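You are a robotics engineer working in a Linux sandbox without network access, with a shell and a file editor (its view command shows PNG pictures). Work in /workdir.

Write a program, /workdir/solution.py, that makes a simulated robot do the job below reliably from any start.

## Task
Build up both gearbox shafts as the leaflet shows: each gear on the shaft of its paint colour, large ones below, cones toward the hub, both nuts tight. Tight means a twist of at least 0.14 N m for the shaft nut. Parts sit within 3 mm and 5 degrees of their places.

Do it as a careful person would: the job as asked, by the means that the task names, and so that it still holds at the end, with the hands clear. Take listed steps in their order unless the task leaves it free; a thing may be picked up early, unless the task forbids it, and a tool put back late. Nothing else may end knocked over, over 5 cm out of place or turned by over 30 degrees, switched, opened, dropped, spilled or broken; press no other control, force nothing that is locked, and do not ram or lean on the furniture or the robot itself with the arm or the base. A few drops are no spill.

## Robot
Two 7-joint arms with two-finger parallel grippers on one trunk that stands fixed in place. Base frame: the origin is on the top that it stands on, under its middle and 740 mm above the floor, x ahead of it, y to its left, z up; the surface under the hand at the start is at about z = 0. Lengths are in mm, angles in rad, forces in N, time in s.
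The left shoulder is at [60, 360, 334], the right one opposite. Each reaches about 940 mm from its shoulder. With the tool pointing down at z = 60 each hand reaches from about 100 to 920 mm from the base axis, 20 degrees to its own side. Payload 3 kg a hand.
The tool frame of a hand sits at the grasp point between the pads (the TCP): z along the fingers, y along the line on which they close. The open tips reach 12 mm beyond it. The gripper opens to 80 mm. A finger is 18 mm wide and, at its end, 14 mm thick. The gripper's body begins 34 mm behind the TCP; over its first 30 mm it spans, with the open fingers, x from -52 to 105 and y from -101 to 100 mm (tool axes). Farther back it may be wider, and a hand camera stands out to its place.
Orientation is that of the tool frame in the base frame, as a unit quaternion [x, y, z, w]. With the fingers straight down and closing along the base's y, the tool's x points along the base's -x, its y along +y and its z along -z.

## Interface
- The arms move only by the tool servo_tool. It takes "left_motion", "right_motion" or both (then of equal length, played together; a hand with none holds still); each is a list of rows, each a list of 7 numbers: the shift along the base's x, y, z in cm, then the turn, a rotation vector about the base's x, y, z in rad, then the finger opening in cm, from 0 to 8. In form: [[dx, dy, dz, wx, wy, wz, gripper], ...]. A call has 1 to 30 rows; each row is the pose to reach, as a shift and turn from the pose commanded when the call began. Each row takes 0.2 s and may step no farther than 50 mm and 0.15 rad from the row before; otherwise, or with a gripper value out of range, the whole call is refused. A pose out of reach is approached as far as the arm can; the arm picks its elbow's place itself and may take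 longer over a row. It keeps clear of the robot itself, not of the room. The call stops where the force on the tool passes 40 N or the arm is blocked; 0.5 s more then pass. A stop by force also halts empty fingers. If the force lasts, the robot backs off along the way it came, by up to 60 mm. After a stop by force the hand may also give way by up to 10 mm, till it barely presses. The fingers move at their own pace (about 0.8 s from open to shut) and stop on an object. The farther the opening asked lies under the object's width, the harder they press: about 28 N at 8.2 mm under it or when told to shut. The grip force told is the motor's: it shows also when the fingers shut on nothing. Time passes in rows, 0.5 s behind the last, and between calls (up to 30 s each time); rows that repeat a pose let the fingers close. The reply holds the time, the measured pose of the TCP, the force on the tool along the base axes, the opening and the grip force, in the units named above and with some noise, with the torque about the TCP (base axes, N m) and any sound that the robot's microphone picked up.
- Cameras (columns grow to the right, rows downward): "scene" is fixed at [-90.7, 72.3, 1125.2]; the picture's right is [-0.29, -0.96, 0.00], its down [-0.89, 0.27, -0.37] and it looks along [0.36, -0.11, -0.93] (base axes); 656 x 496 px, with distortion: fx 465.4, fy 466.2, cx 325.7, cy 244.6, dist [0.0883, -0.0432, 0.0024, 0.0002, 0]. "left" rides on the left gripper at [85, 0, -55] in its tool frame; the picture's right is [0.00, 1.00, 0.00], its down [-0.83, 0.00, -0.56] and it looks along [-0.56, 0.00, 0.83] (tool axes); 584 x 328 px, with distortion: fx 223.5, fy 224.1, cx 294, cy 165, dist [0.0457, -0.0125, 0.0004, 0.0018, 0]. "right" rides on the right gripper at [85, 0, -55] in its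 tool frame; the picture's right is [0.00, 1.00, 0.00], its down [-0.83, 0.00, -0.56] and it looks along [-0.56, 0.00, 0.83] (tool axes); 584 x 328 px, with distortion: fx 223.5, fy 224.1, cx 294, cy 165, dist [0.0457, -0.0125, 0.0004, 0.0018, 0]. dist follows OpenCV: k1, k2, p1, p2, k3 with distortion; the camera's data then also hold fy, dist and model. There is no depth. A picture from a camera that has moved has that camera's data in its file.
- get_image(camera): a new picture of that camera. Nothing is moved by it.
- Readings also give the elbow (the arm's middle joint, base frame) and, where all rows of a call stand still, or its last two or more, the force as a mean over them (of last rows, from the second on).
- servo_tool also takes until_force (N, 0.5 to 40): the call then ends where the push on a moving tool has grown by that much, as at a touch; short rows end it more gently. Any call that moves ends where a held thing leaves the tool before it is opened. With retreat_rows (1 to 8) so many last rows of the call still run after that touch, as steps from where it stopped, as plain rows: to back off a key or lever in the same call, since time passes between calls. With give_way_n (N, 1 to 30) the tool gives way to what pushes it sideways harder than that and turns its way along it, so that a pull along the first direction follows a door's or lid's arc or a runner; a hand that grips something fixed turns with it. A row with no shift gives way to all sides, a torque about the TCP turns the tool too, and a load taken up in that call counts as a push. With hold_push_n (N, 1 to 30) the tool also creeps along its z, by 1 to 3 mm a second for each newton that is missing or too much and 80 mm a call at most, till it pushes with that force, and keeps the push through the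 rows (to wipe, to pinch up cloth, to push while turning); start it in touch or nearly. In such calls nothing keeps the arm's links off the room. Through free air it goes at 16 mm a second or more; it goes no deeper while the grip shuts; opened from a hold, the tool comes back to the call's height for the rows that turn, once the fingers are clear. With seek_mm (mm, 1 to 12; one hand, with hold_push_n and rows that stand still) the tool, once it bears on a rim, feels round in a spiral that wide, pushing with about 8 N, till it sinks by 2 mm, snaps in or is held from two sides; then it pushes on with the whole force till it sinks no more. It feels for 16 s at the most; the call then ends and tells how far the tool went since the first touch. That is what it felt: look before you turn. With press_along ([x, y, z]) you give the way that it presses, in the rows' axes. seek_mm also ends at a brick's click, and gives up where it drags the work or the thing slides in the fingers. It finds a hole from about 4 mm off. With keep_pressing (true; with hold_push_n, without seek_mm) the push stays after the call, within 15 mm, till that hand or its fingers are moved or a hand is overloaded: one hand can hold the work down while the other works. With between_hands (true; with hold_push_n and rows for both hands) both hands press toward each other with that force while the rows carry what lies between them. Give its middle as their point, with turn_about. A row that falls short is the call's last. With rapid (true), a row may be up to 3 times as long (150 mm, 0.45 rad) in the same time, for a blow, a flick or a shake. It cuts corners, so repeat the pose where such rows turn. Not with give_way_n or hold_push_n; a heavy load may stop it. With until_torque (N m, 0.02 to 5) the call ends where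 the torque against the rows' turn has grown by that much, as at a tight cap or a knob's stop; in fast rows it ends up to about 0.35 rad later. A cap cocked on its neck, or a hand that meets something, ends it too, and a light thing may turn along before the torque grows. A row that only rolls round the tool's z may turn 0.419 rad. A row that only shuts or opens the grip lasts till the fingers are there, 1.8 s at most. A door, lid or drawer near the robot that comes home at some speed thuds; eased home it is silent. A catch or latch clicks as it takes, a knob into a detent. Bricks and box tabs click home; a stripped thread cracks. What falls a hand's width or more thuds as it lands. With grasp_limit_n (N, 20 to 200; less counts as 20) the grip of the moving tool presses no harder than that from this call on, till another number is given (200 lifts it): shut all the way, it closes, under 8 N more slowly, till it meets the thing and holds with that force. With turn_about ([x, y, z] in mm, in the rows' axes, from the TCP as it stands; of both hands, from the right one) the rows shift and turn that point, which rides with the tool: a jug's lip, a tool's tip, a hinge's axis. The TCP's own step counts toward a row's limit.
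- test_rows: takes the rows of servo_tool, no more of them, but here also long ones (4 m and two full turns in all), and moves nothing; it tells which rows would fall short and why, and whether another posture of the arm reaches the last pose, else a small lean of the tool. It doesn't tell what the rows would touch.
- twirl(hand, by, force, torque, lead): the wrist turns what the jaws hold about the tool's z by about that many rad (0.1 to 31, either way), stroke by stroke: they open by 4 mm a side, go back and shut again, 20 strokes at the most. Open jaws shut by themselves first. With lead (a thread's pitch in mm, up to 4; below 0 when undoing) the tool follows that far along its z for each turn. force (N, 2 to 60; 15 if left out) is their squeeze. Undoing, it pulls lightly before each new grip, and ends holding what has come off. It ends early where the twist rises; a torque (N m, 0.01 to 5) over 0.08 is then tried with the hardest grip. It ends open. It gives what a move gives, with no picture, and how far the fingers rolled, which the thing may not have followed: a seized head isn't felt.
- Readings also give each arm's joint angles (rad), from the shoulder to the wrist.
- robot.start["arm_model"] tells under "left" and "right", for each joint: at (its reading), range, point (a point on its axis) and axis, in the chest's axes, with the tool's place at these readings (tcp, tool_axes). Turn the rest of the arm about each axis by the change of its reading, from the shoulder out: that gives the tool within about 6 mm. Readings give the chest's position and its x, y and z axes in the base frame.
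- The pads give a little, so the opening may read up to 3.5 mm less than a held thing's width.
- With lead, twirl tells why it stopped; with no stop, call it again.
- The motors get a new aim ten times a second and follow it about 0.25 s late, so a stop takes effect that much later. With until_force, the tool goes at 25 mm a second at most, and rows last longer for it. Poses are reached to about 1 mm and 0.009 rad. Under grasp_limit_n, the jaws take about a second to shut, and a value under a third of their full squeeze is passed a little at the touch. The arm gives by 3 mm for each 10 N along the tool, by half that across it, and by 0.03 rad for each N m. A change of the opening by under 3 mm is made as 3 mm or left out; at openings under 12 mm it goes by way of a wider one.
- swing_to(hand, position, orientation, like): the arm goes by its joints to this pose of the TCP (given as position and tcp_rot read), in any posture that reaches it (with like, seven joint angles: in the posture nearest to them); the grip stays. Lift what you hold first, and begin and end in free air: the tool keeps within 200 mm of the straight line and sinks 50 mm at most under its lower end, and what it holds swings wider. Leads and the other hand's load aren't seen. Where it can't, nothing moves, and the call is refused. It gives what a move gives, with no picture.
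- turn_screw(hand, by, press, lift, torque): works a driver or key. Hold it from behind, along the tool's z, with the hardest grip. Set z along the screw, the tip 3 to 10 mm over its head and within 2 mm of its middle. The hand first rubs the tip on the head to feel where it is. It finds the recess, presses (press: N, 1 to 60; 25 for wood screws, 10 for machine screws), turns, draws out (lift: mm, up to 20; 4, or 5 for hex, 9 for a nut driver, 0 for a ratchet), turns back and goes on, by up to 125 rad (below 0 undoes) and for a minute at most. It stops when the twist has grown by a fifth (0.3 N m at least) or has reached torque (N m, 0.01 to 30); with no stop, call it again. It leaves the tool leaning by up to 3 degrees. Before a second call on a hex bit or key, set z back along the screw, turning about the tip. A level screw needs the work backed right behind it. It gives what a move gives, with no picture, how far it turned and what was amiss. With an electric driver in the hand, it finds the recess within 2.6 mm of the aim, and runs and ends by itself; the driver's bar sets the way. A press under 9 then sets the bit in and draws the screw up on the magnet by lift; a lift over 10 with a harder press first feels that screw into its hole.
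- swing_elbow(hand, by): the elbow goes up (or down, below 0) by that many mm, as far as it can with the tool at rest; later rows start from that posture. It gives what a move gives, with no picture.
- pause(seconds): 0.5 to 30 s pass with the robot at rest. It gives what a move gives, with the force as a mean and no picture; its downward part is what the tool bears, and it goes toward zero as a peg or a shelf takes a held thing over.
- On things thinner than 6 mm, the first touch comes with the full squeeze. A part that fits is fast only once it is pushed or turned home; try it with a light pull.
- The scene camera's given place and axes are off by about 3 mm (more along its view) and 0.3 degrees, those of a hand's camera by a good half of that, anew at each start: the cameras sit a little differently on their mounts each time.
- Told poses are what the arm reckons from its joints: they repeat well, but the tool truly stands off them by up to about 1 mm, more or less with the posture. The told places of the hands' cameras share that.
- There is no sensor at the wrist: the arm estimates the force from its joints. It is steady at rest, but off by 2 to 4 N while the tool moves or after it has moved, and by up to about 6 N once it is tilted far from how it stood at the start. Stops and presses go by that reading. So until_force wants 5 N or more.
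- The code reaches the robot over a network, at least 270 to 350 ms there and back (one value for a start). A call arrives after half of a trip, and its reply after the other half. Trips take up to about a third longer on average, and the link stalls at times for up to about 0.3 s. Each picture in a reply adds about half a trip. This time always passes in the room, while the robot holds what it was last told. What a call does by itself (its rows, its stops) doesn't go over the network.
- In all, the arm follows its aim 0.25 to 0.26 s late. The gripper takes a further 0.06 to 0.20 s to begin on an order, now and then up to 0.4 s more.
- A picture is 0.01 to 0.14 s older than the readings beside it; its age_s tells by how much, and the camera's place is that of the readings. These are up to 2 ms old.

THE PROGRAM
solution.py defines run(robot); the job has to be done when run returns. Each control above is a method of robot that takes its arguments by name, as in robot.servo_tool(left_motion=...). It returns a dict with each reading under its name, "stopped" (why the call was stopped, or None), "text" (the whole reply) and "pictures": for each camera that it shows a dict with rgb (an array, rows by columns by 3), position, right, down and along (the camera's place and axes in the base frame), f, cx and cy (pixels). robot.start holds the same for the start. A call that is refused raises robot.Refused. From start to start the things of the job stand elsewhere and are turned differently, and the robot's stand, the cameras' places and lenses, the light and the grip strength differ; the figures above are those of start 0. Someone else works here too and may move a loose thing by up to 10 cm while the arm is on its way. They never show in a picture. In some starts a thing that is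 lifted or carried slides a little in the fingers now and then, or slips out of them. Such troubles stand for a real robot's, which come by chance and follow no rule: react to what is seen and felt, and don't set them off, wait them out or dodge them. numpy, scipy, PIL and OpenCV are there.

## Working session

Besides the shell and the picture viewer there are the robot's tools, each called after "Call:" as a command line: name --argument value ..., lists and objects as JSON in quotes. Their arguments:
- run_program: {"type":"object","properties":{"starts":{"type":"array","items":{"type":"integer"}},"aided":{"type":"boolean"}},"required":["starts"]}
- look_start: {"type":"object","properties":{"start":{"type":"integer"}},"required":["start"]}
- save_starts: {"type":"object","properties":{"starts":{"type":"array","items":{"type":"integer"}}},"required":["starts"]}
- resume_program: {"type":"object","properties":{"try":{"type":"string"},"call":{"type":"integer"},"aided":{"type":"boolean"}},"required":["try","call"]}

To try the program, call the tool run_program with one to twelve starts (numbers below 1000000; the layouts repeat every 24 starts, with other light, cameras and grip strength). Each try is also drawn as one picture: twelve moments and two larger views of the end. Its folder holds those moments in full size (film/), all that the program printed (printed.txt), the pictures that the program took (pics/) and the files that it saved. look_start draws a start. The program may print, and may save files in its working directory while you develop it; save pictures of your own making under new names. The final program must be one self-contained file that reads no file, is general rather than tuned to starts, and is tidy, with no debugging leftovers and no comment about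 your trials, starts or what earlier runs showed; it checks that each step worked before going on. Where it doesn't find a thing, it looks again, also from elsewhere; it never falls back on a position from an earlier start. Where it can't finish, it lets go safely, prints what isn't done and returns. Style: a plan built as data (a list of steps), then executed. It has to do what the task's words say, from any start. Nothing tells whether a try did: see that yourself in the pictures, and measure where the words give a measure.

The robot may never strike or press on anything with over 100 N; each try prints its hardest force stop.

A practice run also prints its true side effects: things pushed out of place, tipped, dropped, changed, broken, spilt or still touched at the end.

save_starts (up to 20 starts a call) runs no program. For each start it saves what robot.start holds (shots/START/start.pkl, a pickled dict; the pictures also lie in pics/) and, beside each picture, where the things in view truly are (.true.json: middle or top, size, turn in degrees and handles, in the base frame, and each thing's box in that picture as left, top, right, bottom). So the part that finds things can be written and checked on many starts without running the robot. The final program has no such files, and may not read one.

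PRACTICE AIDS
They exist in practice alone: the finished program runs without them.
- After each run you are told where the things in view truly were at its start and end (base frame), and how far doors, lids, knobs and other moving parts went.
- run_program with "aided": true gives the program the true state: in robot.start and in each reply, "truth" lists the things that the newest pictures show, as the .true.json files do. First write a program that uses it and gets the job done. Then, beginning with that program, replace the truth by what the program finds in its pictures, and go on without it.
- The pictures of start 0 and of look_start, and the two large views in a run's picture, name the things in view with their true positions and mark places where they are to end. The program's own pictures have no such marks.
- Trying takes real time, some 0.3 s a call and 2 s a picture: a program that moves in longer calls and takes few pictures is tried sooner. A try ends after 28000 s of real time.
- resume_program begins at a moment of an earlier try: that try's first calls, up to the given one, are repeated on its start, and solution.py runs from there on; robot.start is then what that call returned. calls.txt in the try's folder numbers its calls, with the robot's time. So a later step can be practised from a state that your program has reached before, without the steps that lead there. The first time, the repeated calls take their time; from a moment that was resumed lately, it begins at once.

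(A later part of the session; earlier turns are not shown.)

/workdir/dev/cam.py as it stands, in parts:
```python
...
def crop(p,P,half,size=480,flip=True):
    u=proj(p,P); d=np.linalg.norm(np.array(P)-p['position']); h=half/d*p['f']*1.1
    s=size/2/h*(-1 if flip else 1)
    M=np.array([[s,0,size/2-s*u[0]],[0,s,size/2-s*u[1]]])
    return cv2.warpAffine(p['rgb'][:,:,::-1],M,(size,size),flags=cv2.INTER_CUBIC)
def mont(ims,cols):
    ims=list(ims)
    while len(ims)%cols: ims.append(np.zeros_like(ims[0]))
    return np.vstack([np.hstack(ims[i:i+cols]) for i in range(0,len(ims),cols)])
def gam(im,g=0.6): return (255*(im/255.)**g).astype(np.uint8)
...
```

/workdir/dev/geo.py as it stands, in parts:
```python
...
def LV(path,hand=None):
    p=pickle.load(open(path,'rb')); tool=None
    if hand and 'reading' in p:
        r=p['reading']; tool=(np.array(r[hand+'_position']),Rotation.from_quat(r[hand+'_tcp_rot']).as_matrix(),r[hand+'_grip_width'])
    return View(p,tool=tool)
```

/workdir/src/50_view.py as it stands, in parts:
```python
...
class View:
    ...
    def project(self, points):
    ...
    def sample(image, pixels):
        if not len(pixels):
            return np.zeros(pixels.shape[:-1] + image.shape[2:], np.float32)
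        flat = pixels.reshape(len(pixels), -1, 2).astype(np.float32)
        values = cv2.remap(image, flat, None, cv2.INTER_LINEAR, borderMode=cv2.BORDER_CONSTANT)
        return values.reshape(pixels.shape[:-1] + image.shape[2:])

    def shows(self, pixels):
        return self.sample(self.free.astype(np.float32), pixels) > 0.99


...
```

Call:
run_program --starts '[50,51,52,55,56,57,62,64,67,68,69,70]' --aided true

```text
start 50: the program ran to its end; ended at 30 s after 16 calls; force stops 0; side effects: none; picture: runs/025_start50/film.png
truly, at the start (base frame, mm): ball bearing middle [288.0, 110.0, 7.0], turned 113.0 degrees; large yellow marked gear middle [474.0, 184.0, 14.0], turned 81.0 degrees; synchro hub middle [495.0, 51.0, 11.0], turned 92.0 degrees; small yellow marked gear middle [498.0, -157.0, 14.0], turned 26.0 degrees; ball bearing middle [217.0, -191.0, 7.0], turned 18.0 degrees; large blue marked gear middle [189.0, -353.0, 14.0], turned 121.0 degrees; brass synchro ring middle [188.0, -32.0, 4.0], turned 53.0 degrees; synchro hub middle [304.0, -339.0, 11.0], turned -159.0 degrees; brass synchro ring middle [174.0, -499.0, 4.0], turned 105.0 degrees; small blue marked gear middle [612.0, 221.0, 14.0], turned -93.0 degrees; shaft nut middle [336.0, 383.0, 7.0], turned 37.0 degrees; shaft nut middle [430.0, -276.0, 7.0], turned -70.0 degrees; leaflet middle [696.0, -101.0, 133.0], turned -89.0 degrees
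truly, at the end (base frame, mm): ball bearing middle [288.0, 110.0, 7.0], turned 113.0 degrees; large yellow marked gear middle [474.0, 184.0, 14.0], turned 81.0 degrees; brass synchro ring middle [107.0, 177.0, 4.0], turned 26.0 degrees; synchro hub middle [495.0, 51.0, 11.0], turned 92.0 degrees; brass synchro ring middle [174.0, 272.0, 4.0], turned -149.0 degrees; small yellow marked gear middle [498.0, -157.0, 14.0], turned 26.0 degrees; ball bearing middle [217.0, -191.0, 7.0], turned 18.0 degrees; large blue marked gear middle [189.0, -353.0, 14.0], turned 121.0 degrees; brass synchro ring middle [188.0, -32.0, 4.0], turned 53.0 degrees; synchro hub middle [304.0, -339.0, 11.0], turned -159.0 degrees; brass synchro ring middle [174.0, -499.0, 4.0], turned 105.0 degrees; small blue marked gear middle [612.0, 221.0, 14.0], turned -93.0 degrees; shaft nut middle [336.0, 383.0, 7.0], turned 37.0 degrees; shaft nut middle [430.0, -276.0, 7.0], turned -70.0 degrees

start 51: the program ran to its end; ended at 31 s after 16 calls; force stops 0; side effects: none; picture: runs/025_start51/film.png
truly, at the start (base frame, mm): ball bearing middle [200.0, 56.0, 7.0], turned 1.0 degrees; large yellow marked gear middle [328.0, 216.0, 14.0], turned -101.0 degrees; brass synchro ring middle [297.0, 466.0, 4.0], turned -145.0 degrees; synchro hub middle [477.0, 89.0, 11.0], turned 177.0 degrees; brass synchro ring middle [430.0, 209.0, 4.0], turned -140.0 degrees; small yellow marked gear middle [494.0, -366.0, 14.0], turned 157.0 degrees; ball bearing middle [474.0, -207.0, 7.0], turned 130.0 degrees; large blue marked gear middle [372.0, -468.0, 14.0], turned 23.0 degrees; brass synchro ring middle [331.0, -281.0, 4.0], turned -70.0 degrees; synchro hub middle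 [484.0, -7.0, 11.0], turned -113.0 degrees; brass synchro ring middle [172.0, -448.0, 4.0], turned 25.0 degrees; small blue marked gear middle [446.0, 328.0, 14.0], turned 164.0 degrees; shaft nut middle [174.0, 170.0, 7.0], turned 163.0 degrees; shaft nut middle [253.0, -299.0, 7.0], turned -166.0 degrees; leaflet middle [673.0, -49.0, 133.0], turned -94.0 degrees
truly, at the end (base frame, mm): ball bearing middle [200.0, 56.0, 7.0], turned 1.0 degrees; large yellow marked gear middle [328.0, 216.0, 14.0], turned -101.0 degrees; brass synchro ring middle [297.0, 466.0, 4.0], turned -145.0 degrees; synchro hub middle [477.0, 89.0, 11.0], turned 177.0 degrees; brass synchro ring middle [430.0, 209.0, 4.0], turned -140.0 degrees; small yellow marked gear middle [494.0, -366.0, 14.0], turned 157.0 degrees; ball bearing middle [474.0, -207.0, 7.0], turned 130.0 degrees; large blue marked gear middle [372.0, -468.0, 14.0], turned 23.0 degrees; brass synchro ring middle [331.0, -281.0, 4.0], turned -70.0 degrees; synchro hub middle [484.0, -7.0, 11.0], turned -113.0 degrees; brass synchro ring middle [172.0, -448.0, 4.0], turned 25.0 degrees; small blue marked gear middle [446.0, 328.0, 14.0], turned 164.0 degrees; shaft nut middle [174.0, 170.0, 7.0], turned 163.0 degrees; shaft nut middle [253.0, -299.0, 7.0], turned -166.0 degrees

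start 52: the program ran to its end; ended at 28 s after 16 calls; force stops 0; side effects: none; picture: runs/025_start52/film.png
truly, at the start (base frame, mm): ball bearing middle [572.0, 325.0, 7.0], turned 166.0 degrees; large yellow marked gear middle [324.0, 401.0, 14.0], turned 15.0 degrees; brass synchro ring middle [305.0, 251.0, 4.0], turned 89.0 degrees; synchro hub middle [491.0, 318.0, 11.0], turned 85.0 degrees; brass synchro ring middle [228.0, 84.0, 4.0], turned 53.0 degrees; ball bearing middle [476.0, -83.0, 7.0], turned 34.0 degrees; large blue marked gear middle [388.0, -191.0, 14.0], turned 127.0 degrees; brass synchro ring middle [182.0, -24.0, 4.0], turned 137.0 degrees; synchro hub middle [272.0, -255.0, 11.0], turned 134.0 degrees; brass synchro ring middle [155.0, -108.0, 4.0], turned 13.0 degrees; shaft nut middle [376.0, 243.0, 7.0], turned 176.0 degrees; shaft nut middle [489.0, -177.0, 7.0], turned 39.0 degrees; leaflet middle [639.0, 24.0, 133.0], turned -92.0 degrees
truly, at the end (base frame, mm): ball bearing middle [572.0, 325.0, 7.0], turned 166.0 degrees; large yellow marked gear middle [324.0, 401.0, 14.0], turned 15.0 degrees; brass synchro ring middle [305.0, 251.0, 4.0], turned 89.0 degrees; synchro hub middle [491.0, 318.0, 11.0], turned 85.0 degrees; brass synchro ring middle [228.0, 84.0, 4.0], turned 53.0 degrees; small yellow marked gear middle [94.0, -192.0, 14.0], turned -110.0 degrees; ball bearing middle [476.0, -83.0, 7.0], turned 34.0 degrees; large blue marked gear middle [388.0, -191.0, 14.0], turned 127.0 degrees; brass synchro ring middle [182.0, -24.0, 4.0], turned 137.0 degrees; synchro hub middle [272.0, -255.0, 11.0], turned 134.0 degrees; brass synchro ring middle [155.0, -108.0, 4.0], turned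 13.0 degrees; small blue marked gear middle [103.0, 222.0, 14.0], turned -40.0 degrees; shaft nut middle [376.0, 243.0, 7.0], turned 176.0 degrees; shaft nut middle [489.0, -177.0, 7.0], turned 39.0 degrees

start 55: the program ran to its end; ended at 30 s after 16 calls; force stops 0; side effects: none; picture: runs/025_start55/film.png
truly, at the start (base frame, mm): ball bearing middle [485.0, 155.0, 7.0], turned -116.0 degrees; large yellow marked gear middle [161.0, 509.0, 14.0], turned -168.0 degrees; brass synchro ring middle [439.0, 507.0, 4.0], turned 153.0 degrees; synchro hub middle [309.0, 397.0, 11.0], turned -35.0 degrees; brass synchro ring middle [304.0, 531.0, 4.0], turned -68.0 degrees; small yellow marked gear middle [475.0, 45.0, 14.0], turned -158.0 degrees; ball bearing middle [462.0, -177.0, 7.0], turned -89.0 degrees; large blue marked gear middle [223.0, 8.0, 14.0], turned -174.0 degrees; brass synchro ring middle [252.0, -201.0, 4.0], turned 138.0 degrees; synchro hub middle [359.0, -181.0, 11.0], turned -135.0 degrees; small blue marked gear middle [513.0, 341.0, 14.0], turned -176.0 degrees; shaft nut middle [247.0, 99.0, 7.0], turned -164.0 degrees; shaft nut middle [552.0, -19.0, 7.0], turned -127.0 degrees; leaflet middle [705.0, 160.0, 133.0], turned -89.0 degrees
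truly, at the end (base frame, mm): ball bearing middle [485.0, 155.0, 7.0], turned -116.0 degrees; large yellow marked gear middle [161.0, 509.0, 14.0], turned -168.0 degrees; brass synchro ring middle [439.0, 507.0, 4.0], turned 153.0 degrees; synchro hub middle [309.0, 397.0, 11.0], turned -35.0 degrees; brass synchro ring middle [304.0, 531.0, 4.0], turned -68.0 degrees; small yellow marked gear middle [475.0, 45.0, 14.0], turned -158.0 degrees; ball bearing middle [462.0, -177.0, 7.0], turned -89.0 degrees; large blue marked gear middle [223.0, 8.0, 14.0], turned -174.0 degrees; brass synchro ring middle [252.0, -201.0, 4.0], turned 138.0 degrees; synchro hub middle [359.0, -181.0, 11.0], turned -135.0 degrees; brass synchro ring middle [289.0, -339.0, 4.0], turned -9.0 degrees; small blue marked gear middle [513.0, 341.0, 14.0], turned -176.0 degrees; shaft nut middle [247.0, 99.0, 7.0], turned -164.0 degrees; shaft nut middle [552.0, -19.0, 7.0], turned -127.0 degrees

start 56: the program ran to its end; ended at 30 s after 16 calls; force stops 0; side effects: none; picture: runs/025_start56/film.png
truly, at the start (base frame, mm): ball bearing middle [261.0, 388.0, 7.0], turned 35.0 degrees; large yellow marked gear middle [506.0, 127.0, 14.0], turned 18.0 degrees; brass synchro ring middle [369.0, 426.0, 4.0], turned -113.0 degrees; synchro hub middle [196.0, 197.0, 11.0], turned -127.0 degrees; brass synchro ring middle [452.0, 518.0, 4.0], turned 101.0 degrees; ball bearing middle [153.0, 92.0, 7.0], turned -32.0 degrees; large blue marked gear middle [445.0, -45.0, 14.0], turned 103.0 degrees; brass synchro ring middle [95.0, 0.0, 4.0], turned 56.0 degrees; brass synchro ring middle [260.0, 40.0, 4.0], turned 100.0 degrees; shaft nut middle [400.0,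 307.0, 7.0], turned 164.0 degrees; shaft nut middle [430.0, -130.0, 7.0], turned -10.0 degrees; leaflet middle [681.0, 112.0, 133.0], turned -89.0 degrees
truly, at the end (base frame, mm): ball bearing middle [261.0, 388.0, 7.0], turned 35.0 degrees; large yellow marked gear middle [506.0, 127.0, 14.0], turned 18.0 degrees; brass synchro ring middle [369.0, 426.0, 4.0], turned -113.0 degrees; synchro hub middle [196.0, 197.0, 11.0], turned -127.0 degrees; brass synchro ring middle [452.0, 518.0, 4.0], turned 101.0 degrees; small yellow marked gear middle [400.0, -252.0, 14.0], turned -88.0 degrees; ball bearing middle [153.0, 92.0, 7.0], turned -32.0 degrees; large blue marked gear middle [445.0, -45.0, 14.0], turned 103.0 degrees; brass synchro ring middle [95.0, 0.0, 4.0], turned 56.0 degrees; synchro hub middle [154.0, -243.0, 11.0], turned 53.0 degrees; brass synchro ring middle [260.0, 40.0, 4.0], turned 100.0 degrees; shaft nut middle [400.0, 307.0, 7.0], turned 164.0 degrees; shaft nut middle [430.0, -130.0, 7.0], turned -10.0 degrees

start 57: the program ran to its end; ended at 30 s after 16 calls; force stops 0; side effects: none; picture: runs/025_start57/film.png
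truly, at the start (base frame, mm): ball bearing middle [258.0, 135.0, 7.0], turned -13.0 degrees; large yellow marked gear middle [484.0, 343.0, 14.0], turned 138.0 degrees; brass synchro ring middle [516.0, 216.0, 4.0], turned -78.0 degrees; synchro hub middle [291.0, 236.0, 11.0], turned -149.0 degrees; brass synchro ring middle [299.0, 377.0, 4.0], turned -113.0 degrees; small yellow marked gear middle [591.0, -327.0, 14.0], turned 179.0 degrees; ball bearing middle [126.0, -242.0, 7.0], turned -99.0 degrees; large blue marked gear middle [429.0, -308.0, 14.0], turned 156.0 degrees; brass synchro ring middle [266.0, -325.0, 4.0], turned 174.0 degrees; synchro hub middle [478.0, -106.0, 11.0], turned 21.0 degrees; brass synchro ring middle [500.0, -206.0, 4.0], turned 54.0 degrees; small blue marked gear middle [176.0, -47.0, 14.0], turned 114.0 degrees; shaft nut middle [488.0, -11.0, 7.0], turned -54.0 degrees; shaft nut middle [248.0, -78.0, 7.0], turned 111.0 degrees; leaflet middle [688.0, -31.0, 133.0], turned -91.0 degrees
truly, at the end (base frame, mm): ball bearing middle [258.0, 135.0, 7.0], turned -13.0 degrees; large yellow marked gear middle [484.0, 343.0, 14.0], turned 138.0 degrees; brass synchro ring middle [516.0, 216.0, 4.0], turned -78.0 degrees; synchro hub middle [291.0, 236.0, 11.0], turned -149.0 degrees; brass synchro ring middle [299.0, 377.0, 4.0], turned -113.0 degrees; small yellow marked gear middle [591.0, -327.0, 14.0], turned 179.0 degrees; ball bearing middle [126.0, -242.0, 7.0], turned -99.0 degrees; large blue marked gear middle [429.0, -308.0, 14.0], turned 156.0 degrees; brass synchro ring middle [266.0, -325.0, 4.0], turned 174.0 degrees; synchro hub middle [478.0, -106.0, 11.0], turned 21.0 degrees; brass synchro ring middle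 [500.0, -206.0, 4.0], turned 54.0 degrees; small blue marked gear middle [176.0, -47.0, 14.0], turned 114.0 degrees; shaft nut middle [488.0, -11.0, 7.0], turned -54.0 degrees; shaft nut middle [248.0, -78.0, 7.0], turned 111.0 degrees

start 62: the program ran to its end; ended at 31 s after 16 calls; force stops 0; side effects: none; picture: runs/025_start62/film.png
truly, at the start (base frame, mm): ball bearing middle [215.0, 60.0, 7.0], turned -122.0 degrees; large yellow marked gear middle [247.0, 489.0, 14.0], turned 36.0 degrees; brass synchro ring middle [281.0, 307.0, 4.0], turned -93.0 degrees; synchro hub middle [363.0, 432.0, 11.0], turned 35.0 degrees; brass synchro ring middle [189.0, 297.0, 4.0], turned -93.0 degrees; small yellow marked gear middle [409.0, -195.0, 14.0], turned -78.0 degrees; ball bearing middle [275.0, -126.0, 7.0], turned 54.0 degrees; large blue marked gear middle [522.0, 85.0, 14.0], turned -169.0 degrees; brass synchro ring middle [256.0, -37.0, 4.0], turned 21.0 degrees; synchro hub middle [244.0, -263.0, 11.0], turned 126.0 degrees; brass synchro ring middle [408.0, -304.0, 4.0], turned 85.0 degrees; small blue marked gear middle [541.0, 296.0, 14.0], turned 37.0 degrees; shaft nut middle [398.0, -89.0, 7.0], turned 47.0 degrees; shaft nut middle [441.0, 183.0, 7.0], turned -73.0 degrees; leaflet middle [698.0, 92.0, 133.0], turned -90.0 degrees
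truly, at the end (base frame, mm): ball bearing middle [215.0, 60.0, 7.0], turned -122.0 degrees; large yellow marked gear middle [247.0, 489.0, 14.0], turned 36.0 degrees; brass synchro ring middle [281.0, 307.0, 4.0], turned -93.0 degrees; synchro hub middle [363.0, 432.0, 11.0], turned 35.0 degrees; brass synchro ring middle [189.0, 297.0, 4.0], turned -93.0 degrees; small yellow marked gear middle [409.0, -195.0, 14.0], turned -78.0 degrees; ball bearing middle [275.0, -126.0, 7.0], turned 54.0 degrees; large blue marked gear middle [522.0, 85.0, 14.0], turned -169.0 degrees; brass synchro ring middle [256.0, -37.0, 4.0], turned 21.0 degrees; synchro hub middle [244.0, -263.0, 11.0], turned 126.0 degrees; brass synchro ring middle [408.0, -304.0, 4.0], turned 85.0 degrees; small blue marked gear middle [541.0, 296.0, 14.0], turned 37.0 degrees; shaft nut middle [398.0, -89.0, 7.0], turned 47.0 degrees; shaft nut middle [441.0, 183.0, 7.0], turned -73.0 degrees

start 64: the program ran to its end; ended at 29 s after 16 calls; force stops 0; side effects: none; picture: runs/025_start64/film.png
truly, at the start (base frame, mm): ball bearing middle [282.0, 312.0, 7.0], turned -95.0 degrees; large yellow marked gear middle [537.0, 445.0, 14.0], turned 77.0 degrees; brass synchro ring middle [185.0, 65.0, 4.0], turned -159.0 degrees; synchro hub middle [366.0, 383.0, 11.0], turned -7.0 degrees; brass synchro ring middle [333.0, 465.0, 4.0], turned -144.0 degrees; small yellow marked gear middle [500.0, -211.0, 14.0], turned 155.0 degrees; ball bearing middle [486.0, -80.0, 7.0], turned 113.0 degrees; large blue marked gear middle [295.0, -96.0, 14.0], turned -39.0 degrees; brass synchro ring middle [184.0, -23.0, 4.0], turned -41.0 degrees; synchro hub middle [350.0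, -295.0, 11.0], turned 126.0 degrees; brass synchro ring middle [102.0, -63.0, 4.0], turned -23.0 degrees; small blue marked gear middle [540.0, 124.0, 14.0], turned -71.0 degrees; shaft nut middle [485.0, 293.0, 7.0], turned 53.0 degrees; shaft nut middle [525.0, 21.0, 7.0], turned 166.0 degrees; leaflet middle [694.0, 105.0, 133.0], turned -88.0 degrees
truly, at the end (base frame, mm): ball bearing middle [282.0, 312.0, 7.0], turned -95.0 degrees; large yellow marked gear middle [537.0, 445.0, 14.0], turned 77.0 degrees; brass synchro ring middle [185.0, 65.0, 4.0], turned -159.0 degrees; synchro hub middle [366.0, 383.0, 11.0], turned -7.0 degrees; brass synchro ring middle [333.0, 465.0, 4.0], turned -144.0 degrees; small yellow marked gear middle [500.0, -211.0, 14.0], turned 155.0 degrees; ball bearing middle [486.0, -80.0, 7.0], turned 113.0 degrees; large blue marked gear middle [295.0, -96.0, 14.0], turned -39.0 degrees; brass synchro ring middle [184.0, -23.0, 4.0], turned -41.0 degrees; synchro hub middle [350.0, -295.0, 11.0], turned 126.0 degrees; brass synchro ring middle [102.0, -63.0, 4.0], turned -23.0 degrees; small blue marked gear middle [540.0, 124.0, 14.0], turned -71.0 degrees; shaft nut middle [485.0, 293.0, 7.0], turned 53.0 degrees; shaft nut middle [525.0, 21.0, 7.0], turned 166.0 degrees

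start 67: the program ran to its end; ended at 29 s after 16 calls; force stops 0; side effects: none; picture: runs/025_start67/film.png
truly, at the start (base frame, mm): ball bearing middle [132.0, 168.0, 7.0], turned 147.0 degrees; large yellow marked gear middle [335.0, 600.0, 14.0], turned -158.0 degrees; synchro hub middle [122.0, 616.0, 11.0], turned -122.0 degrees; brass synchro ring middle [167.0, 278.0, 4.0], turned -117.0 degrees; small yellow marked gear middle [258.0, -73.0, 14.0], turned -149.0 degrees; ball bearing middle [407.0, 60.0, 7.0], turned 114.0 degrees; large blue marked gear middle [408.0, -33.0, 14.0], turned -16.0 degrees; brass synchro ring middle [119.0, -134.0, 4.0], turned -1.0 degrees; synchro hub middle [156.0, -31.0, 11.0], turned -23.0 degrees; brass synchro ring middle [349.0, -137.0, 4.0], turned -84.0 degrees; small blue marked gear middle [256.0, 438.0, 14.0], turned 32.0 degrees; shaft nut middle [415.0, 185.0, 7.0], turned -149.0 degrees; shaft nut middle [420.0, 323.0, 7.0], turned 175.0 degrees; leaflet middle [585.0, 160.0, 133.0], turned -92.0 degrees
truly, at the end (base frame, mm): ball bearing middle [132.0, 168.0, 7.0], turned 147.0 degrees; brass synchro ring middle [167.0, 278.0, 4.0], turned -117.0 degrees; small yellow marked gear middle [258.0, -73.0, 14.0], turned -149.0 degrees; ball bearing middle [407.0, 60.0, 7.0], turned 114.0 degrees; large blue marked gear middle [408.0, -33.0, 14.0], turned -16.0 degrees; brass synchro ring middle [119.0, -134.0, 4.0], turned -1.0 degrees; synchro hub middle [156.0, -31.0, 11.0], turned -23.0 degrees; brass synchro ring middle [349.0, -137.0, 4.0], turned -84.0 degrees; small blue marked gear middle [256.0, 438.0, 14.0], turned 32.0 degrees; shaft nut middle [415.0, 185.0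, 7.0], turned -149.0 degrees; shaft nut middle [420.0, 323.0, 7.0], turned 175.0 degrees

start 68: the program ran to its end; ended at 30 s after 16 calls; force stops 0; side effects: none; picture: runs/025_start68/film.png
truly, at the start (base frame, mm): ball bearing middle [216.0, 179.0, 7.0], turned 140.0 degrees; large yellow marked gear middle [484.0, 344.0, 14.0], turned -5.0 degrees; brass synchro ring middle [180.0, 355.0, 4.0], turned 106.0 degrees; synchro hub middle [480.0, 227.0, 11.0], turned 155.0 degrees; brass synchro ring middle [381.0, 349.0, 4.0], turned 107.0 degrees; small yellow marked gear middle [549.0, -171.0, 14.0], turned -32.0 degrees; ball bearing middle [396.0, -139.0, 7.0], turned 26.0 degrees; large blue marked gear middle [475.0, -334.0, 14.0], turned 167.0 degrees; brass synchro ring middle [223.0, -4.0, 4.0], turned 151.0 degrees; synchro hub middle [318.0, -297.0, 11.0], turned -100.0 degrees; brass synchro ring middle [299.0, -87.0, 4.0], turned -145.0 degrees; small blue marked gear middle [338.0, 536.0, 14.0], turned -97.0 degrees; shaft nut middle [443.0, 20.0, 7.0], turned 157.0 degrees; shaft nut middle [476.0, 117.0, 7.0], turned -113.0 degrees; leaflet middle [684.0, 194.0, 133.0], turned -84.0 degrees
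truly, at the end (base frame, mm): ball bearing middle [216.0, 179.0, 7.0], turned 140.0 degrees; large yellow marked gear middle [484.0, 344.0, 14.0], turned -5.0 degrees; brass synchro ring middle [180.0, 355.0, 4.0], turned 106.0 degrees; synchro hub middle [480.0, 227.0, 11.0], turned 155.0 degrees; brass synchro ring middle [381.0, 349.0, 4.0], turned 107.0 degrees; small yellow marked gear middle [549.0, -171.0, 14.0], turned -32.0 degrees; ball bearing middle [396.0, -139.0, 7.0], turned 26.0 degrees; large blue marked gear middle [475.0, -334.0, 14.0], turned 167.0 degrees; brass synchro ring middle [223.0, -4.0, 4.0], turned 151.0 degrees; synchro hub middle [318.0, -297.0, 11.0], turned -100.0 degrees; brass synchro ring middle [299.0, -87.0, 4.0], turned -145.0 degrees; small blue marked gear middle [338.0, 536.0, 14.0], turned -97.0 degrees; shaft nut middle [443.0, 20.0, 7.0], turned 157.0 degrees; shaft nut middle [476.0, 117.0, 7.0], turned -113.0 degrees

start 69: the program ran to its end; ended at 30 s after 16 calls; force stops 0; side effects: none; picture: runs/025_start69/film.png
truly, at the start (base frame, mm): ball bearing middle [188.0, 265.0, 7.0], turned 107.0 degrees; large yellow marked gear middle [496.0, -69.0, 14.0], turned 16.0 degrees; brass synchro ring middle [405.0, 105.0, 4.0], turned -7.0 degrees; synchro hub middle [404.0, 192.0, 11.0], turned -82.0 degrees; brass synchro ring middle [265.0, 287.0, 4.0], turned 166.0 degrees; small yellow marked gear middle [468.0, -254.0, 14.0], turned -36.0 degrees; ball bearing middle [601.0, -332.0, 7.0], turned -98.0 degrees; large blue marked gear middle [175.0, 56.0, 14.0], turned -135.0 degrees; brass synchro ring middle [493.0, -394.0, 4.0], turned 159.0 degrees; synchro hub middle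 [233.0, -261.0, 11.0], turned -145.0 degrees; brass synchro ring middle [182.0, -420.0, 4.0], turned -49.0 degrees; small blue marked gear middle [282.0, -45.0, 14.0], turned 168.0 degrees; shaft nut middle [290.0, 98.0, 7.0], turned -160.0 degrees; shaft nut middle [333.0, -400.0, 7.0], turned 17.0 degrees; leaflet middle [683.0, -24.0, 133.0], turned -87.0 degrees
truly, at the end (base frame, mm): ball bearing middle [188.0, 265.0, 7.0], turned 107.0 degrees; large yellow marked gear middle [496.0, -69.0, 14.0], turned 16.0 degrees; brass synchro ring middle [405.0, 105.0, 4.0], turned -7.0 degrees; synchro hub middle [404.0, 192.0, 11.0], turned -82.0 degrees; brass synchro ring middle [265.0, 287.0, 4.0], turned 166.0 degrees; small yellow marked gear middle [468.0, -254.0, 14.0], turned -36.0 degrees; large blue marked gear middle [175.0, 56.0, 14.0], turned -135.0 degrees; synchro hub middle [233.0, -261.0, 11.0], turned -145.0 degrees; brass synchro ring middle [182.0, -420.0, 4.0], turned -49.0 degrees; small blue marked gear middle [282.0, -45.0, 14.0], turned 168.0 degrees; shaft nut middle [290.0, 98.0, 7.0], turned -160.0 degrees; shaft nut middle [333.0, -400.0, 7.0], turned 17.0 degrees

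start 70: the program ran to its end; ended at 29 s after 16 calls; force stops 0; side effects: none; picture: runs/025_start70/film.png
truly, at the start (base frame, mm): ball bearing middle [153.0, -119.0, 7.0], turned -103.0 degrees; large yellow marked gear middle [498.0, 135.0, 14.0], turned -179.0 degrees; brass synchro ring middle [461.0, 234.0, 4.0], turned 165.0 degrees; synchro hub middle [389.0, 138.0, 11.0], turned -159.0 degrees; small yellow marked gear middle [213.0, -405.0, 14.0], turned -10.0 degrees; ball bearing middle [166.0, -543.0, 7.0], turned 49.0 degrees; brass synchro ring middle [373.0, -343.0, 4.0], turned -101.0 degrees; synchro hub middle [422.0, -538.0, 11.0], turned 66.0 degrees; brass synchro ring middle [250.0, -600.0, 4.0], turned -58.0 degrees; small blue marked gear middle [423.0, -41.0, 14.0], turned -179.0 degrees; shaft nut middle [441.0, 39.0, 7.0], turned -93.0 degrees; shaft nut middle [466.0, -404.0, 7.0], turned -151.0 degrees; leaflet middle [584.0, -147.0, 133.0], turned -93.0 degrees
truly, at the end (base frame, mm): ball bearing middle [153.0, -119.0, 7.0], turned -103.0 degrees; large yellow marked gear middle [498.0, 135.0, 14.0], turned -179.0 degrees; brass synchro ring middle [461.0, 234.0, 4.0], turned 165.0 degrees; synchro hub middle [389.0, 138.0, 11.0], turned -159.0 degrees; brass synchro ring middle [74.0, 120.0, 4.0], turned 40.0 degrees; small yellow marked gear middle [213.0, -405.0, 14.0], turned -10.0 degrees; ball bearing middle [166.0, -543.0, 7.0], turned 49.0 degrees; large blue marked gear middle [184.0, -220.0, 14.0], turned 112.0 degrees; brass synchro ring middle [373.0, -343.0, 4.0], turned -101.0 degrees; synchro hub middle [422.0, -538.0, 11.0], turned 66.0 degrees; brass synchro ring middle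 [250.0, -600.0, 4.0], turned -58.0 degrees; small blue marked gear middle [423.0, -41.0, 14.0], turned -179.0 degrees; shaft nut middle [441.0, 39.0, 7.0], turned -93.0 degrees; shaft nut middle [466.0, -404.0, 7.0], turned -151.0 degrees; camshaft middle [370.0, 799.0, 36.0], turned -90.0 degrees; camshaft bearing cap middle [230.0, 825.0, 9.0], turned -90.0 degrees
```

```bash
cd /workdir && cat > dev/ortho.py <<'EOF'
import sys; sys.path.insert(0,'dev')
from geo import *
def views(run):
    return [LV(f,f.split('_')[-2]) for f in sorted(glob.glob(f'{run}/survey_*_*.pkl'))]
def ortho(vs,z=0,step=2.5):
    X,Y=np.meshgrid(np.arange(800,-60,-step),np.arange(850,-850,-step),indexing='ij'); P=np.stack([X,Y,X*0+z],-1)
    best=np.full(X.shape,1e9); out=np.zeros(X.shape+(3,),np.float32)
    for v in vs:
        u=v.project(P); d=np.linalg.norm(P-v.centre,axis=-1); ok=v.shows(u)&(d<best)&(((P-v.centre)@v.axes)[...,2]>10)
        out[ok]=v.sample(v.rgb,u)[ok]; best[ok]=d[ok]
    return out.astype(np.uint8)[:,:,::-1]
if __name__=='__main__':
    cv2.imwrite('dev/a.png',mont([ortho(views(r)) for r in sorted(glob.glob('runs/025_*'))],3))
EOF
python dev/ortho.py
```

```text
(no output)
```

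View /workdir/dev/a.png

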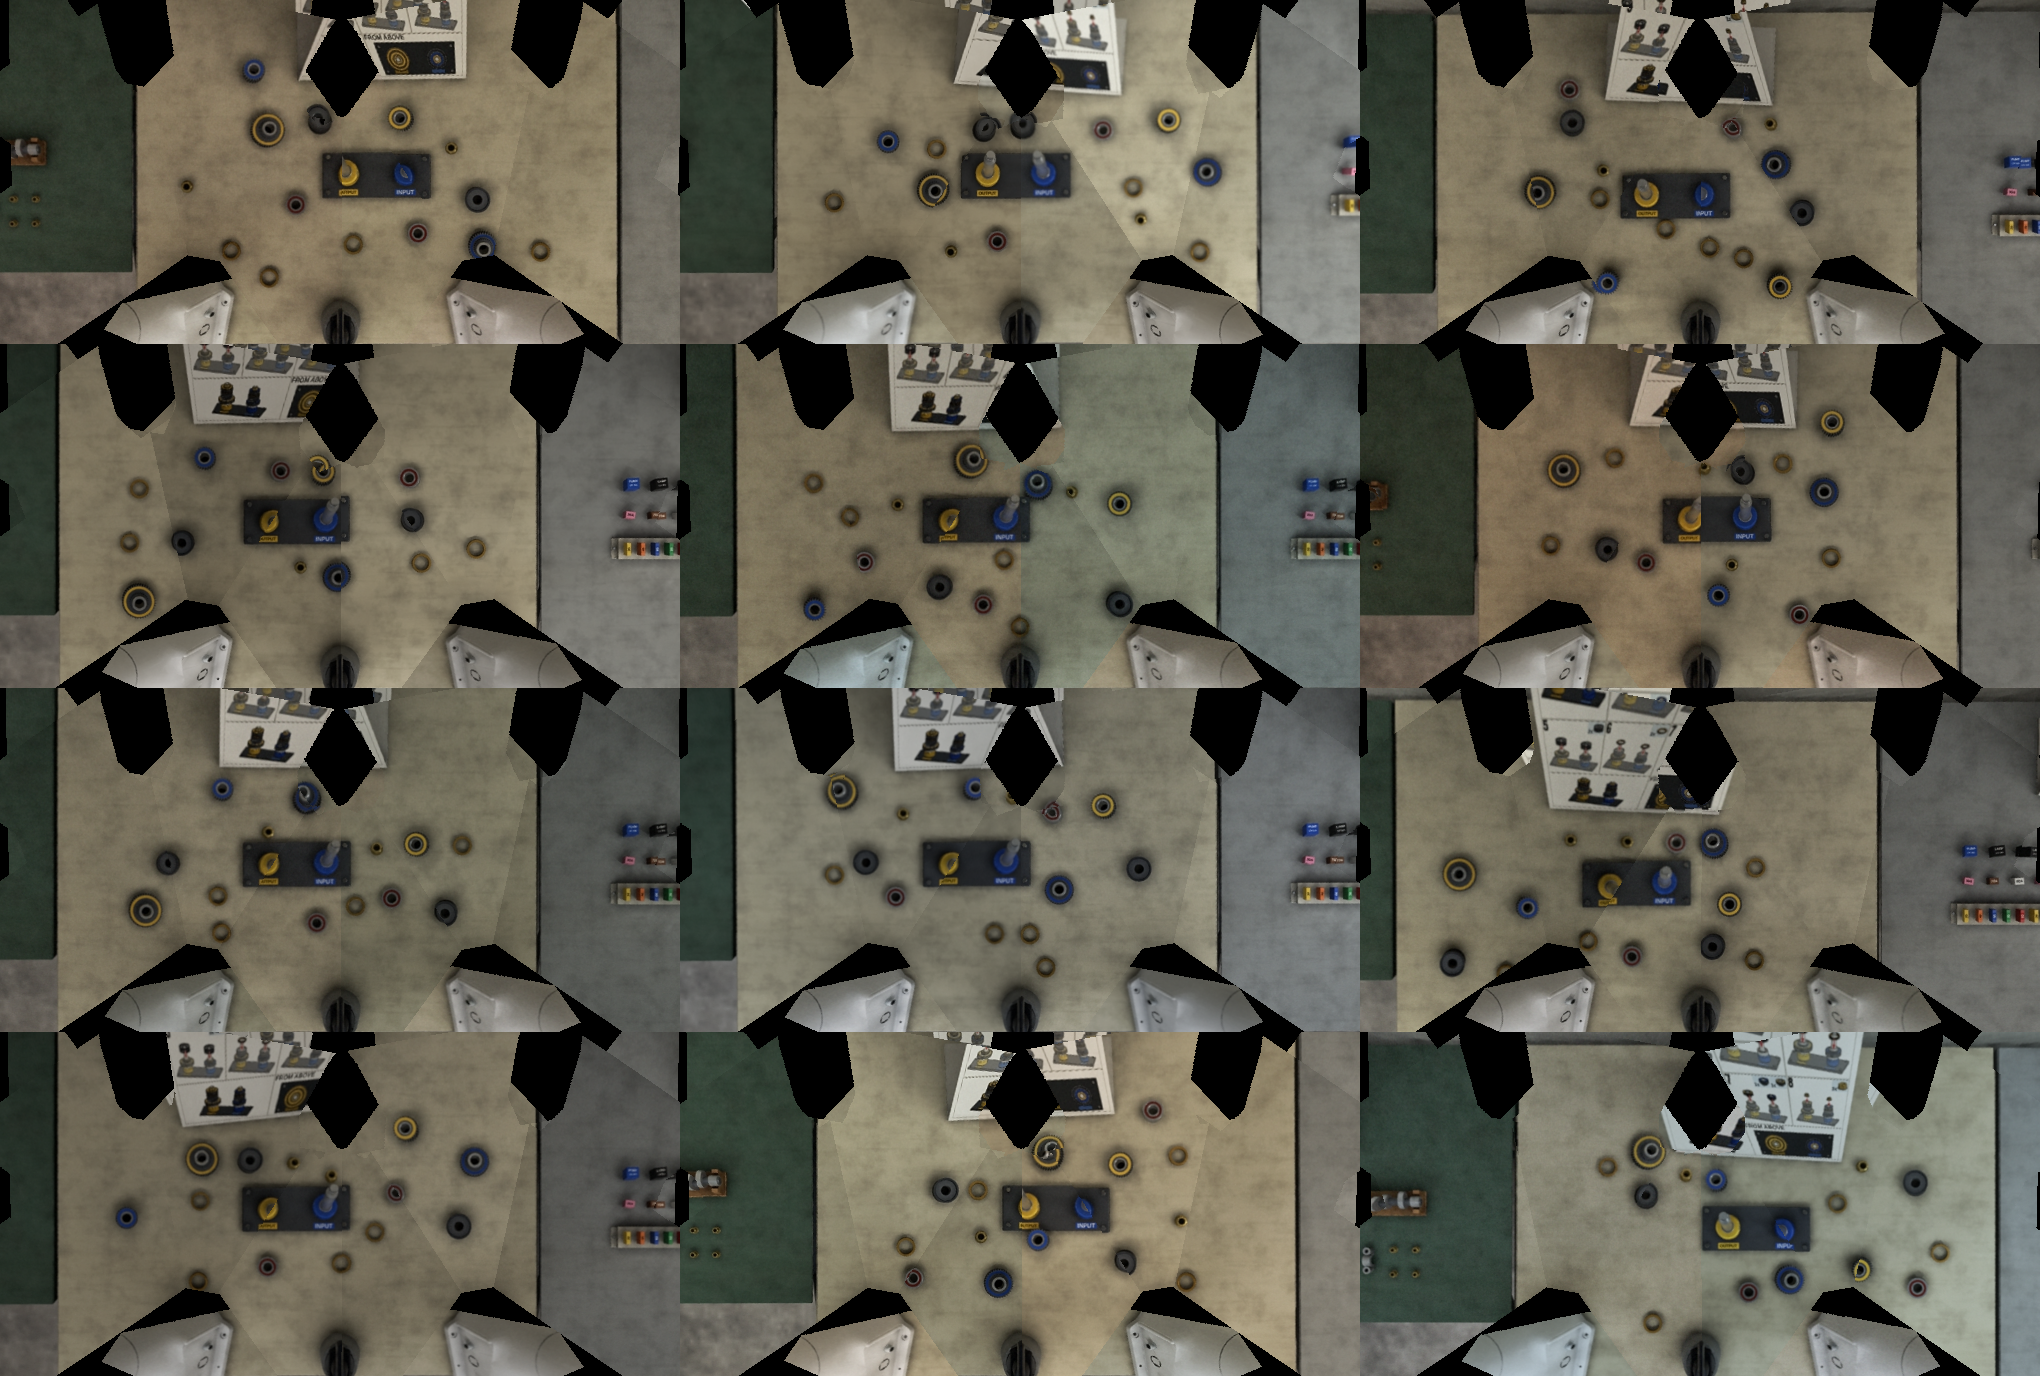

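```bash
cd /workdir && ls runs/019_start0/*.pkl runs/022_start0/*.pkl | tr '\n' ' '; cat > dev/v2.py <<'EOF'
import sys; sys.path.insert(0,'dev')
from cam import *
def near_tcp(p,h):
    r=p['reading']; T=np.array(r[h+'_position']); t=min(p['truth'],key=lambda t:np.linalg.norm(np.array(t['centre'])-T)); return t
ims=[]
for f,h in (('019_start0/hover_14','right'),('019_start0/over_13','right'),('019_start0/after_13','right'),('019_start0/hover_13','left'),('019_start0/over_12','left'),('019_start0/over_11','left'),('019_start0/after_11','left'),
   ('022_start0/hover_14','right'),('022_start0/held_13','right'),('022_start0/over_13','right'),('022_start0/hover_13','left'),('022_start0/held_12','left'),('022_start0/nut_over','left'),('023_start0/n1','left'),('023_start0/n5','left')):
    p=pickle.load(open(f'runs/{f}.pkl','rb')); t=near_tcp(p,h); ims.append(gam(crop(p,t['centre'],42,380),0.75))
cv2.imwrite('dev/a.png',mont(ims,5))
EOF
python dev/v2.py
```

```text
runs/019_start0/after_10.pkl runs/019_start0/after_11.pkl runs/019_start0/after_12.pkl runs/019_start0/hover_11.pkl runs/019_start0/hover_12.pkl runs/019_start0/hover_13.pkl runs/019_start0/low_10.pkl runs/019_start0/low_11.pkl runs/019_start0/low_12.pkl runs/019_start0/over_10.pkl runs/019_start0/over_11.pkl runs/019_start0/over_12.pkl runs/022_start0/after_13.pkl runs/022_start0/held_12.pkl runs/022_start0/held_13.pkl runs/022_start0/hover_13.pkl runs/022_start0/hover_14.pkl runs/022_start0/low_13.pkl runs/022_start0/nut_over.pkl runs/022_start0/over_13.pkl Traceback (most recent call last):
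  File "/workdir/dev/v2.py", line 8, in <module>
    p=pickle.load(open(f'runs/{f}.pkl','rb')); t=near_tcp(p,h); ims.append(gam(crop(p,t['centre'],42,380),0.75))
                  ~~~~^^^^^^^^^^^^^^^^^^^^^^
FileNotFoundError: [Errno 2] No such file or directory: 'runs/019_start0/hover_14.pkl'
```

View /workdir/dev/a.png

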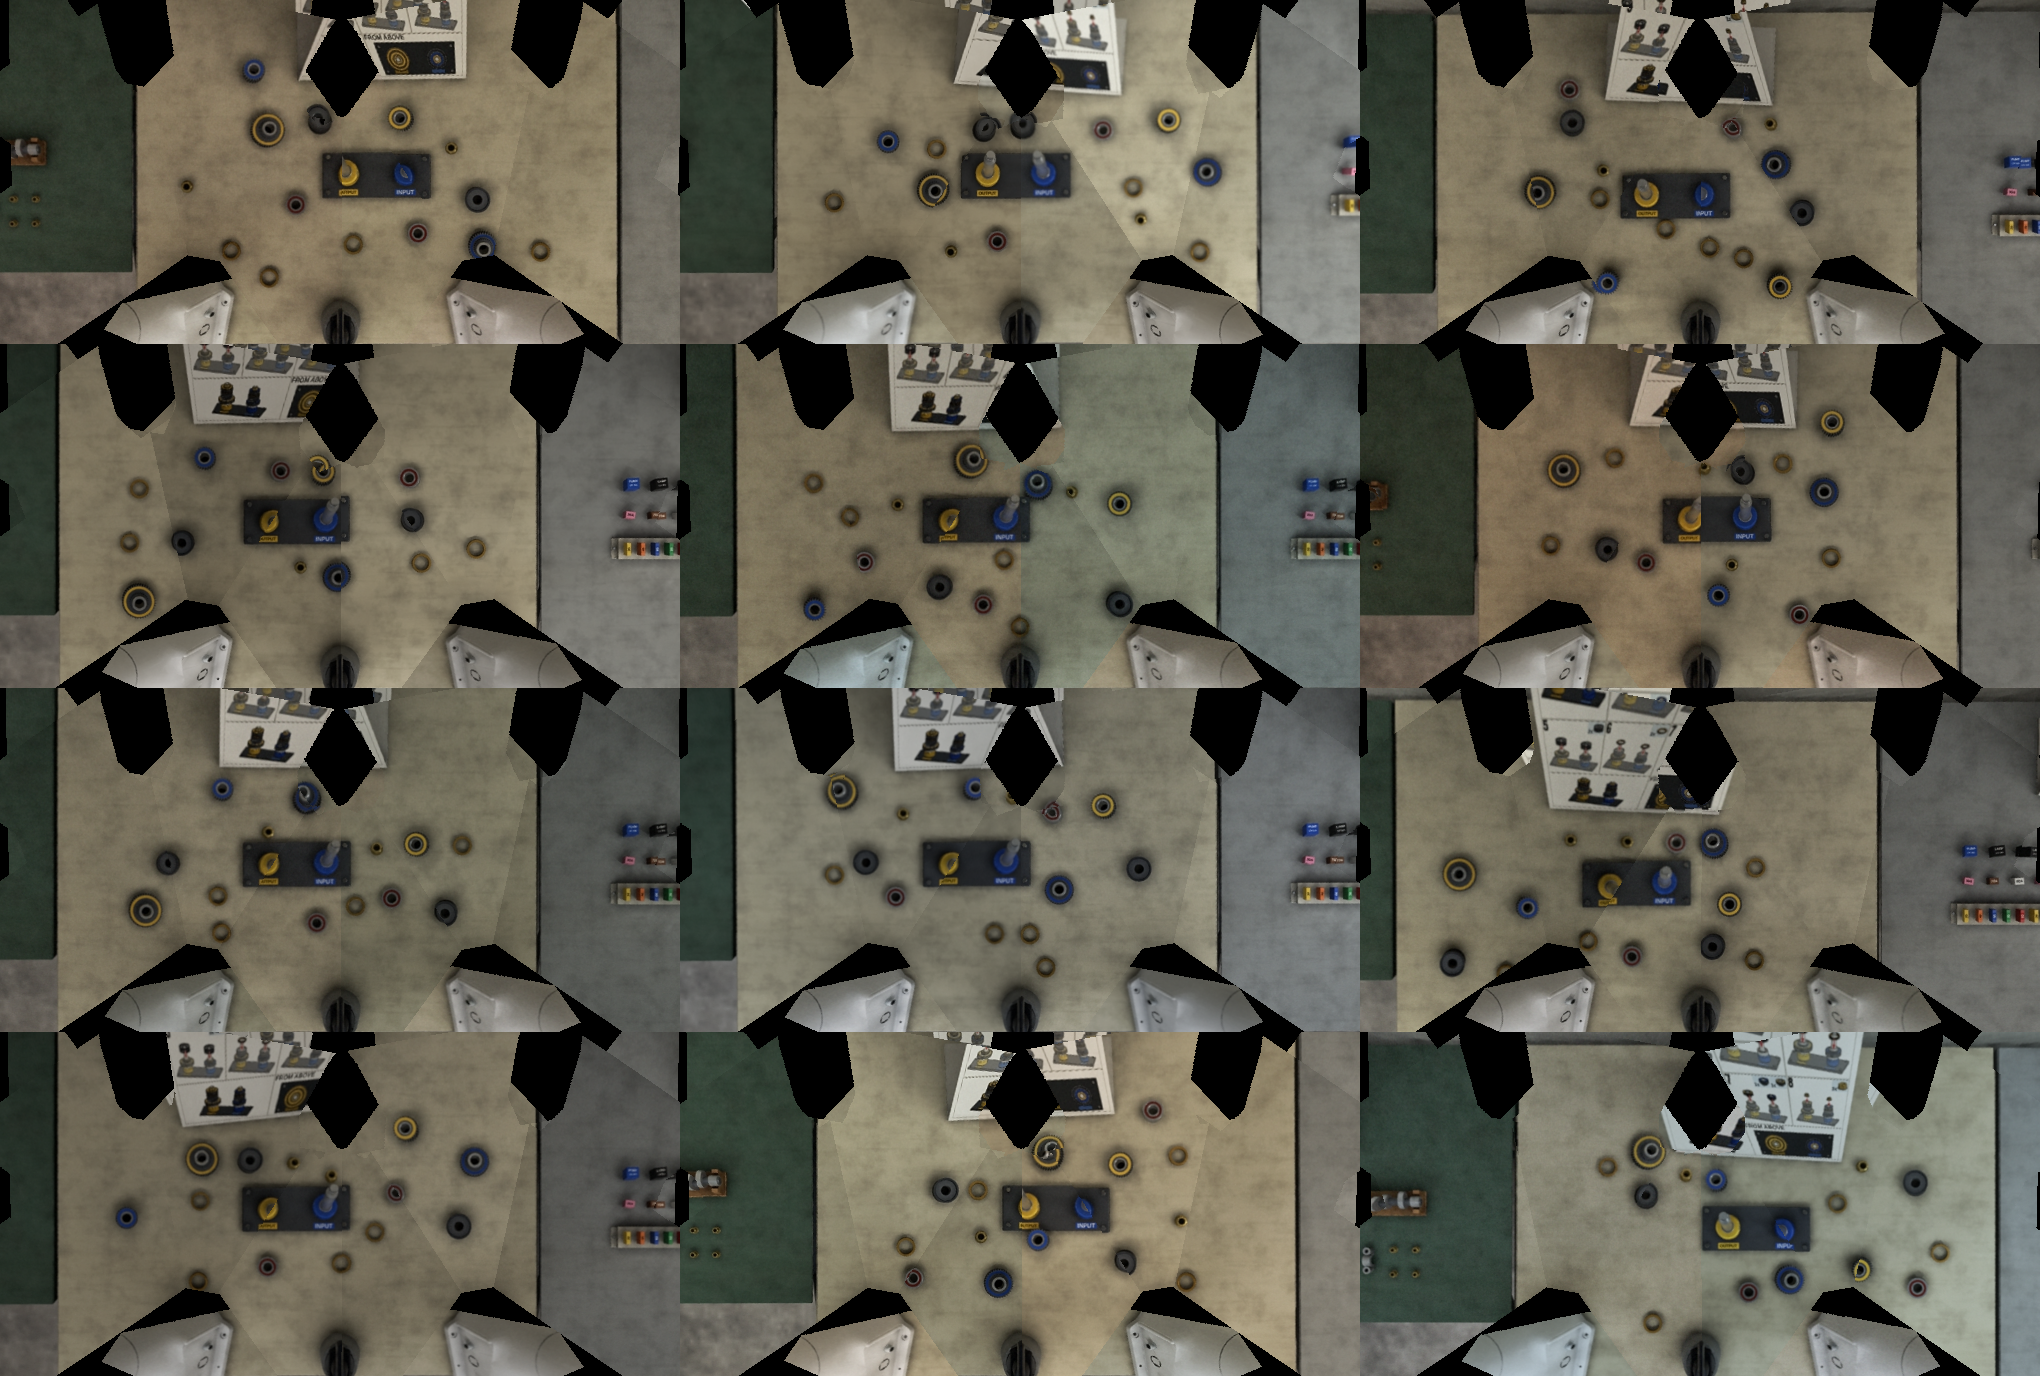

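```bash
cd /workdir && python - <<'EOF'
s=open('dev/v2.py').read()
s=s.replace("('019_start0/hover_14','right'),('019_start0/over_13','right'),('019_start0/after_13','right'),('019_start0/hover_13','left'),('019_start0/over_12','left'),('019_start0/over_11','left'),('019_start0/after_11','left')","('019_start0/hover_13','right'),('019_start0/over_12','right'),('019_start0/after_12','right'),('019_start0/hover_12','left'),('019_start0/over_11','left'),('019_start0/over_10','left'),('019_start0/after_10','left')")
open('dev/v2.py','w').write(s)
EOF
python dev/v2.py && echo ok
```

```text
ok
```

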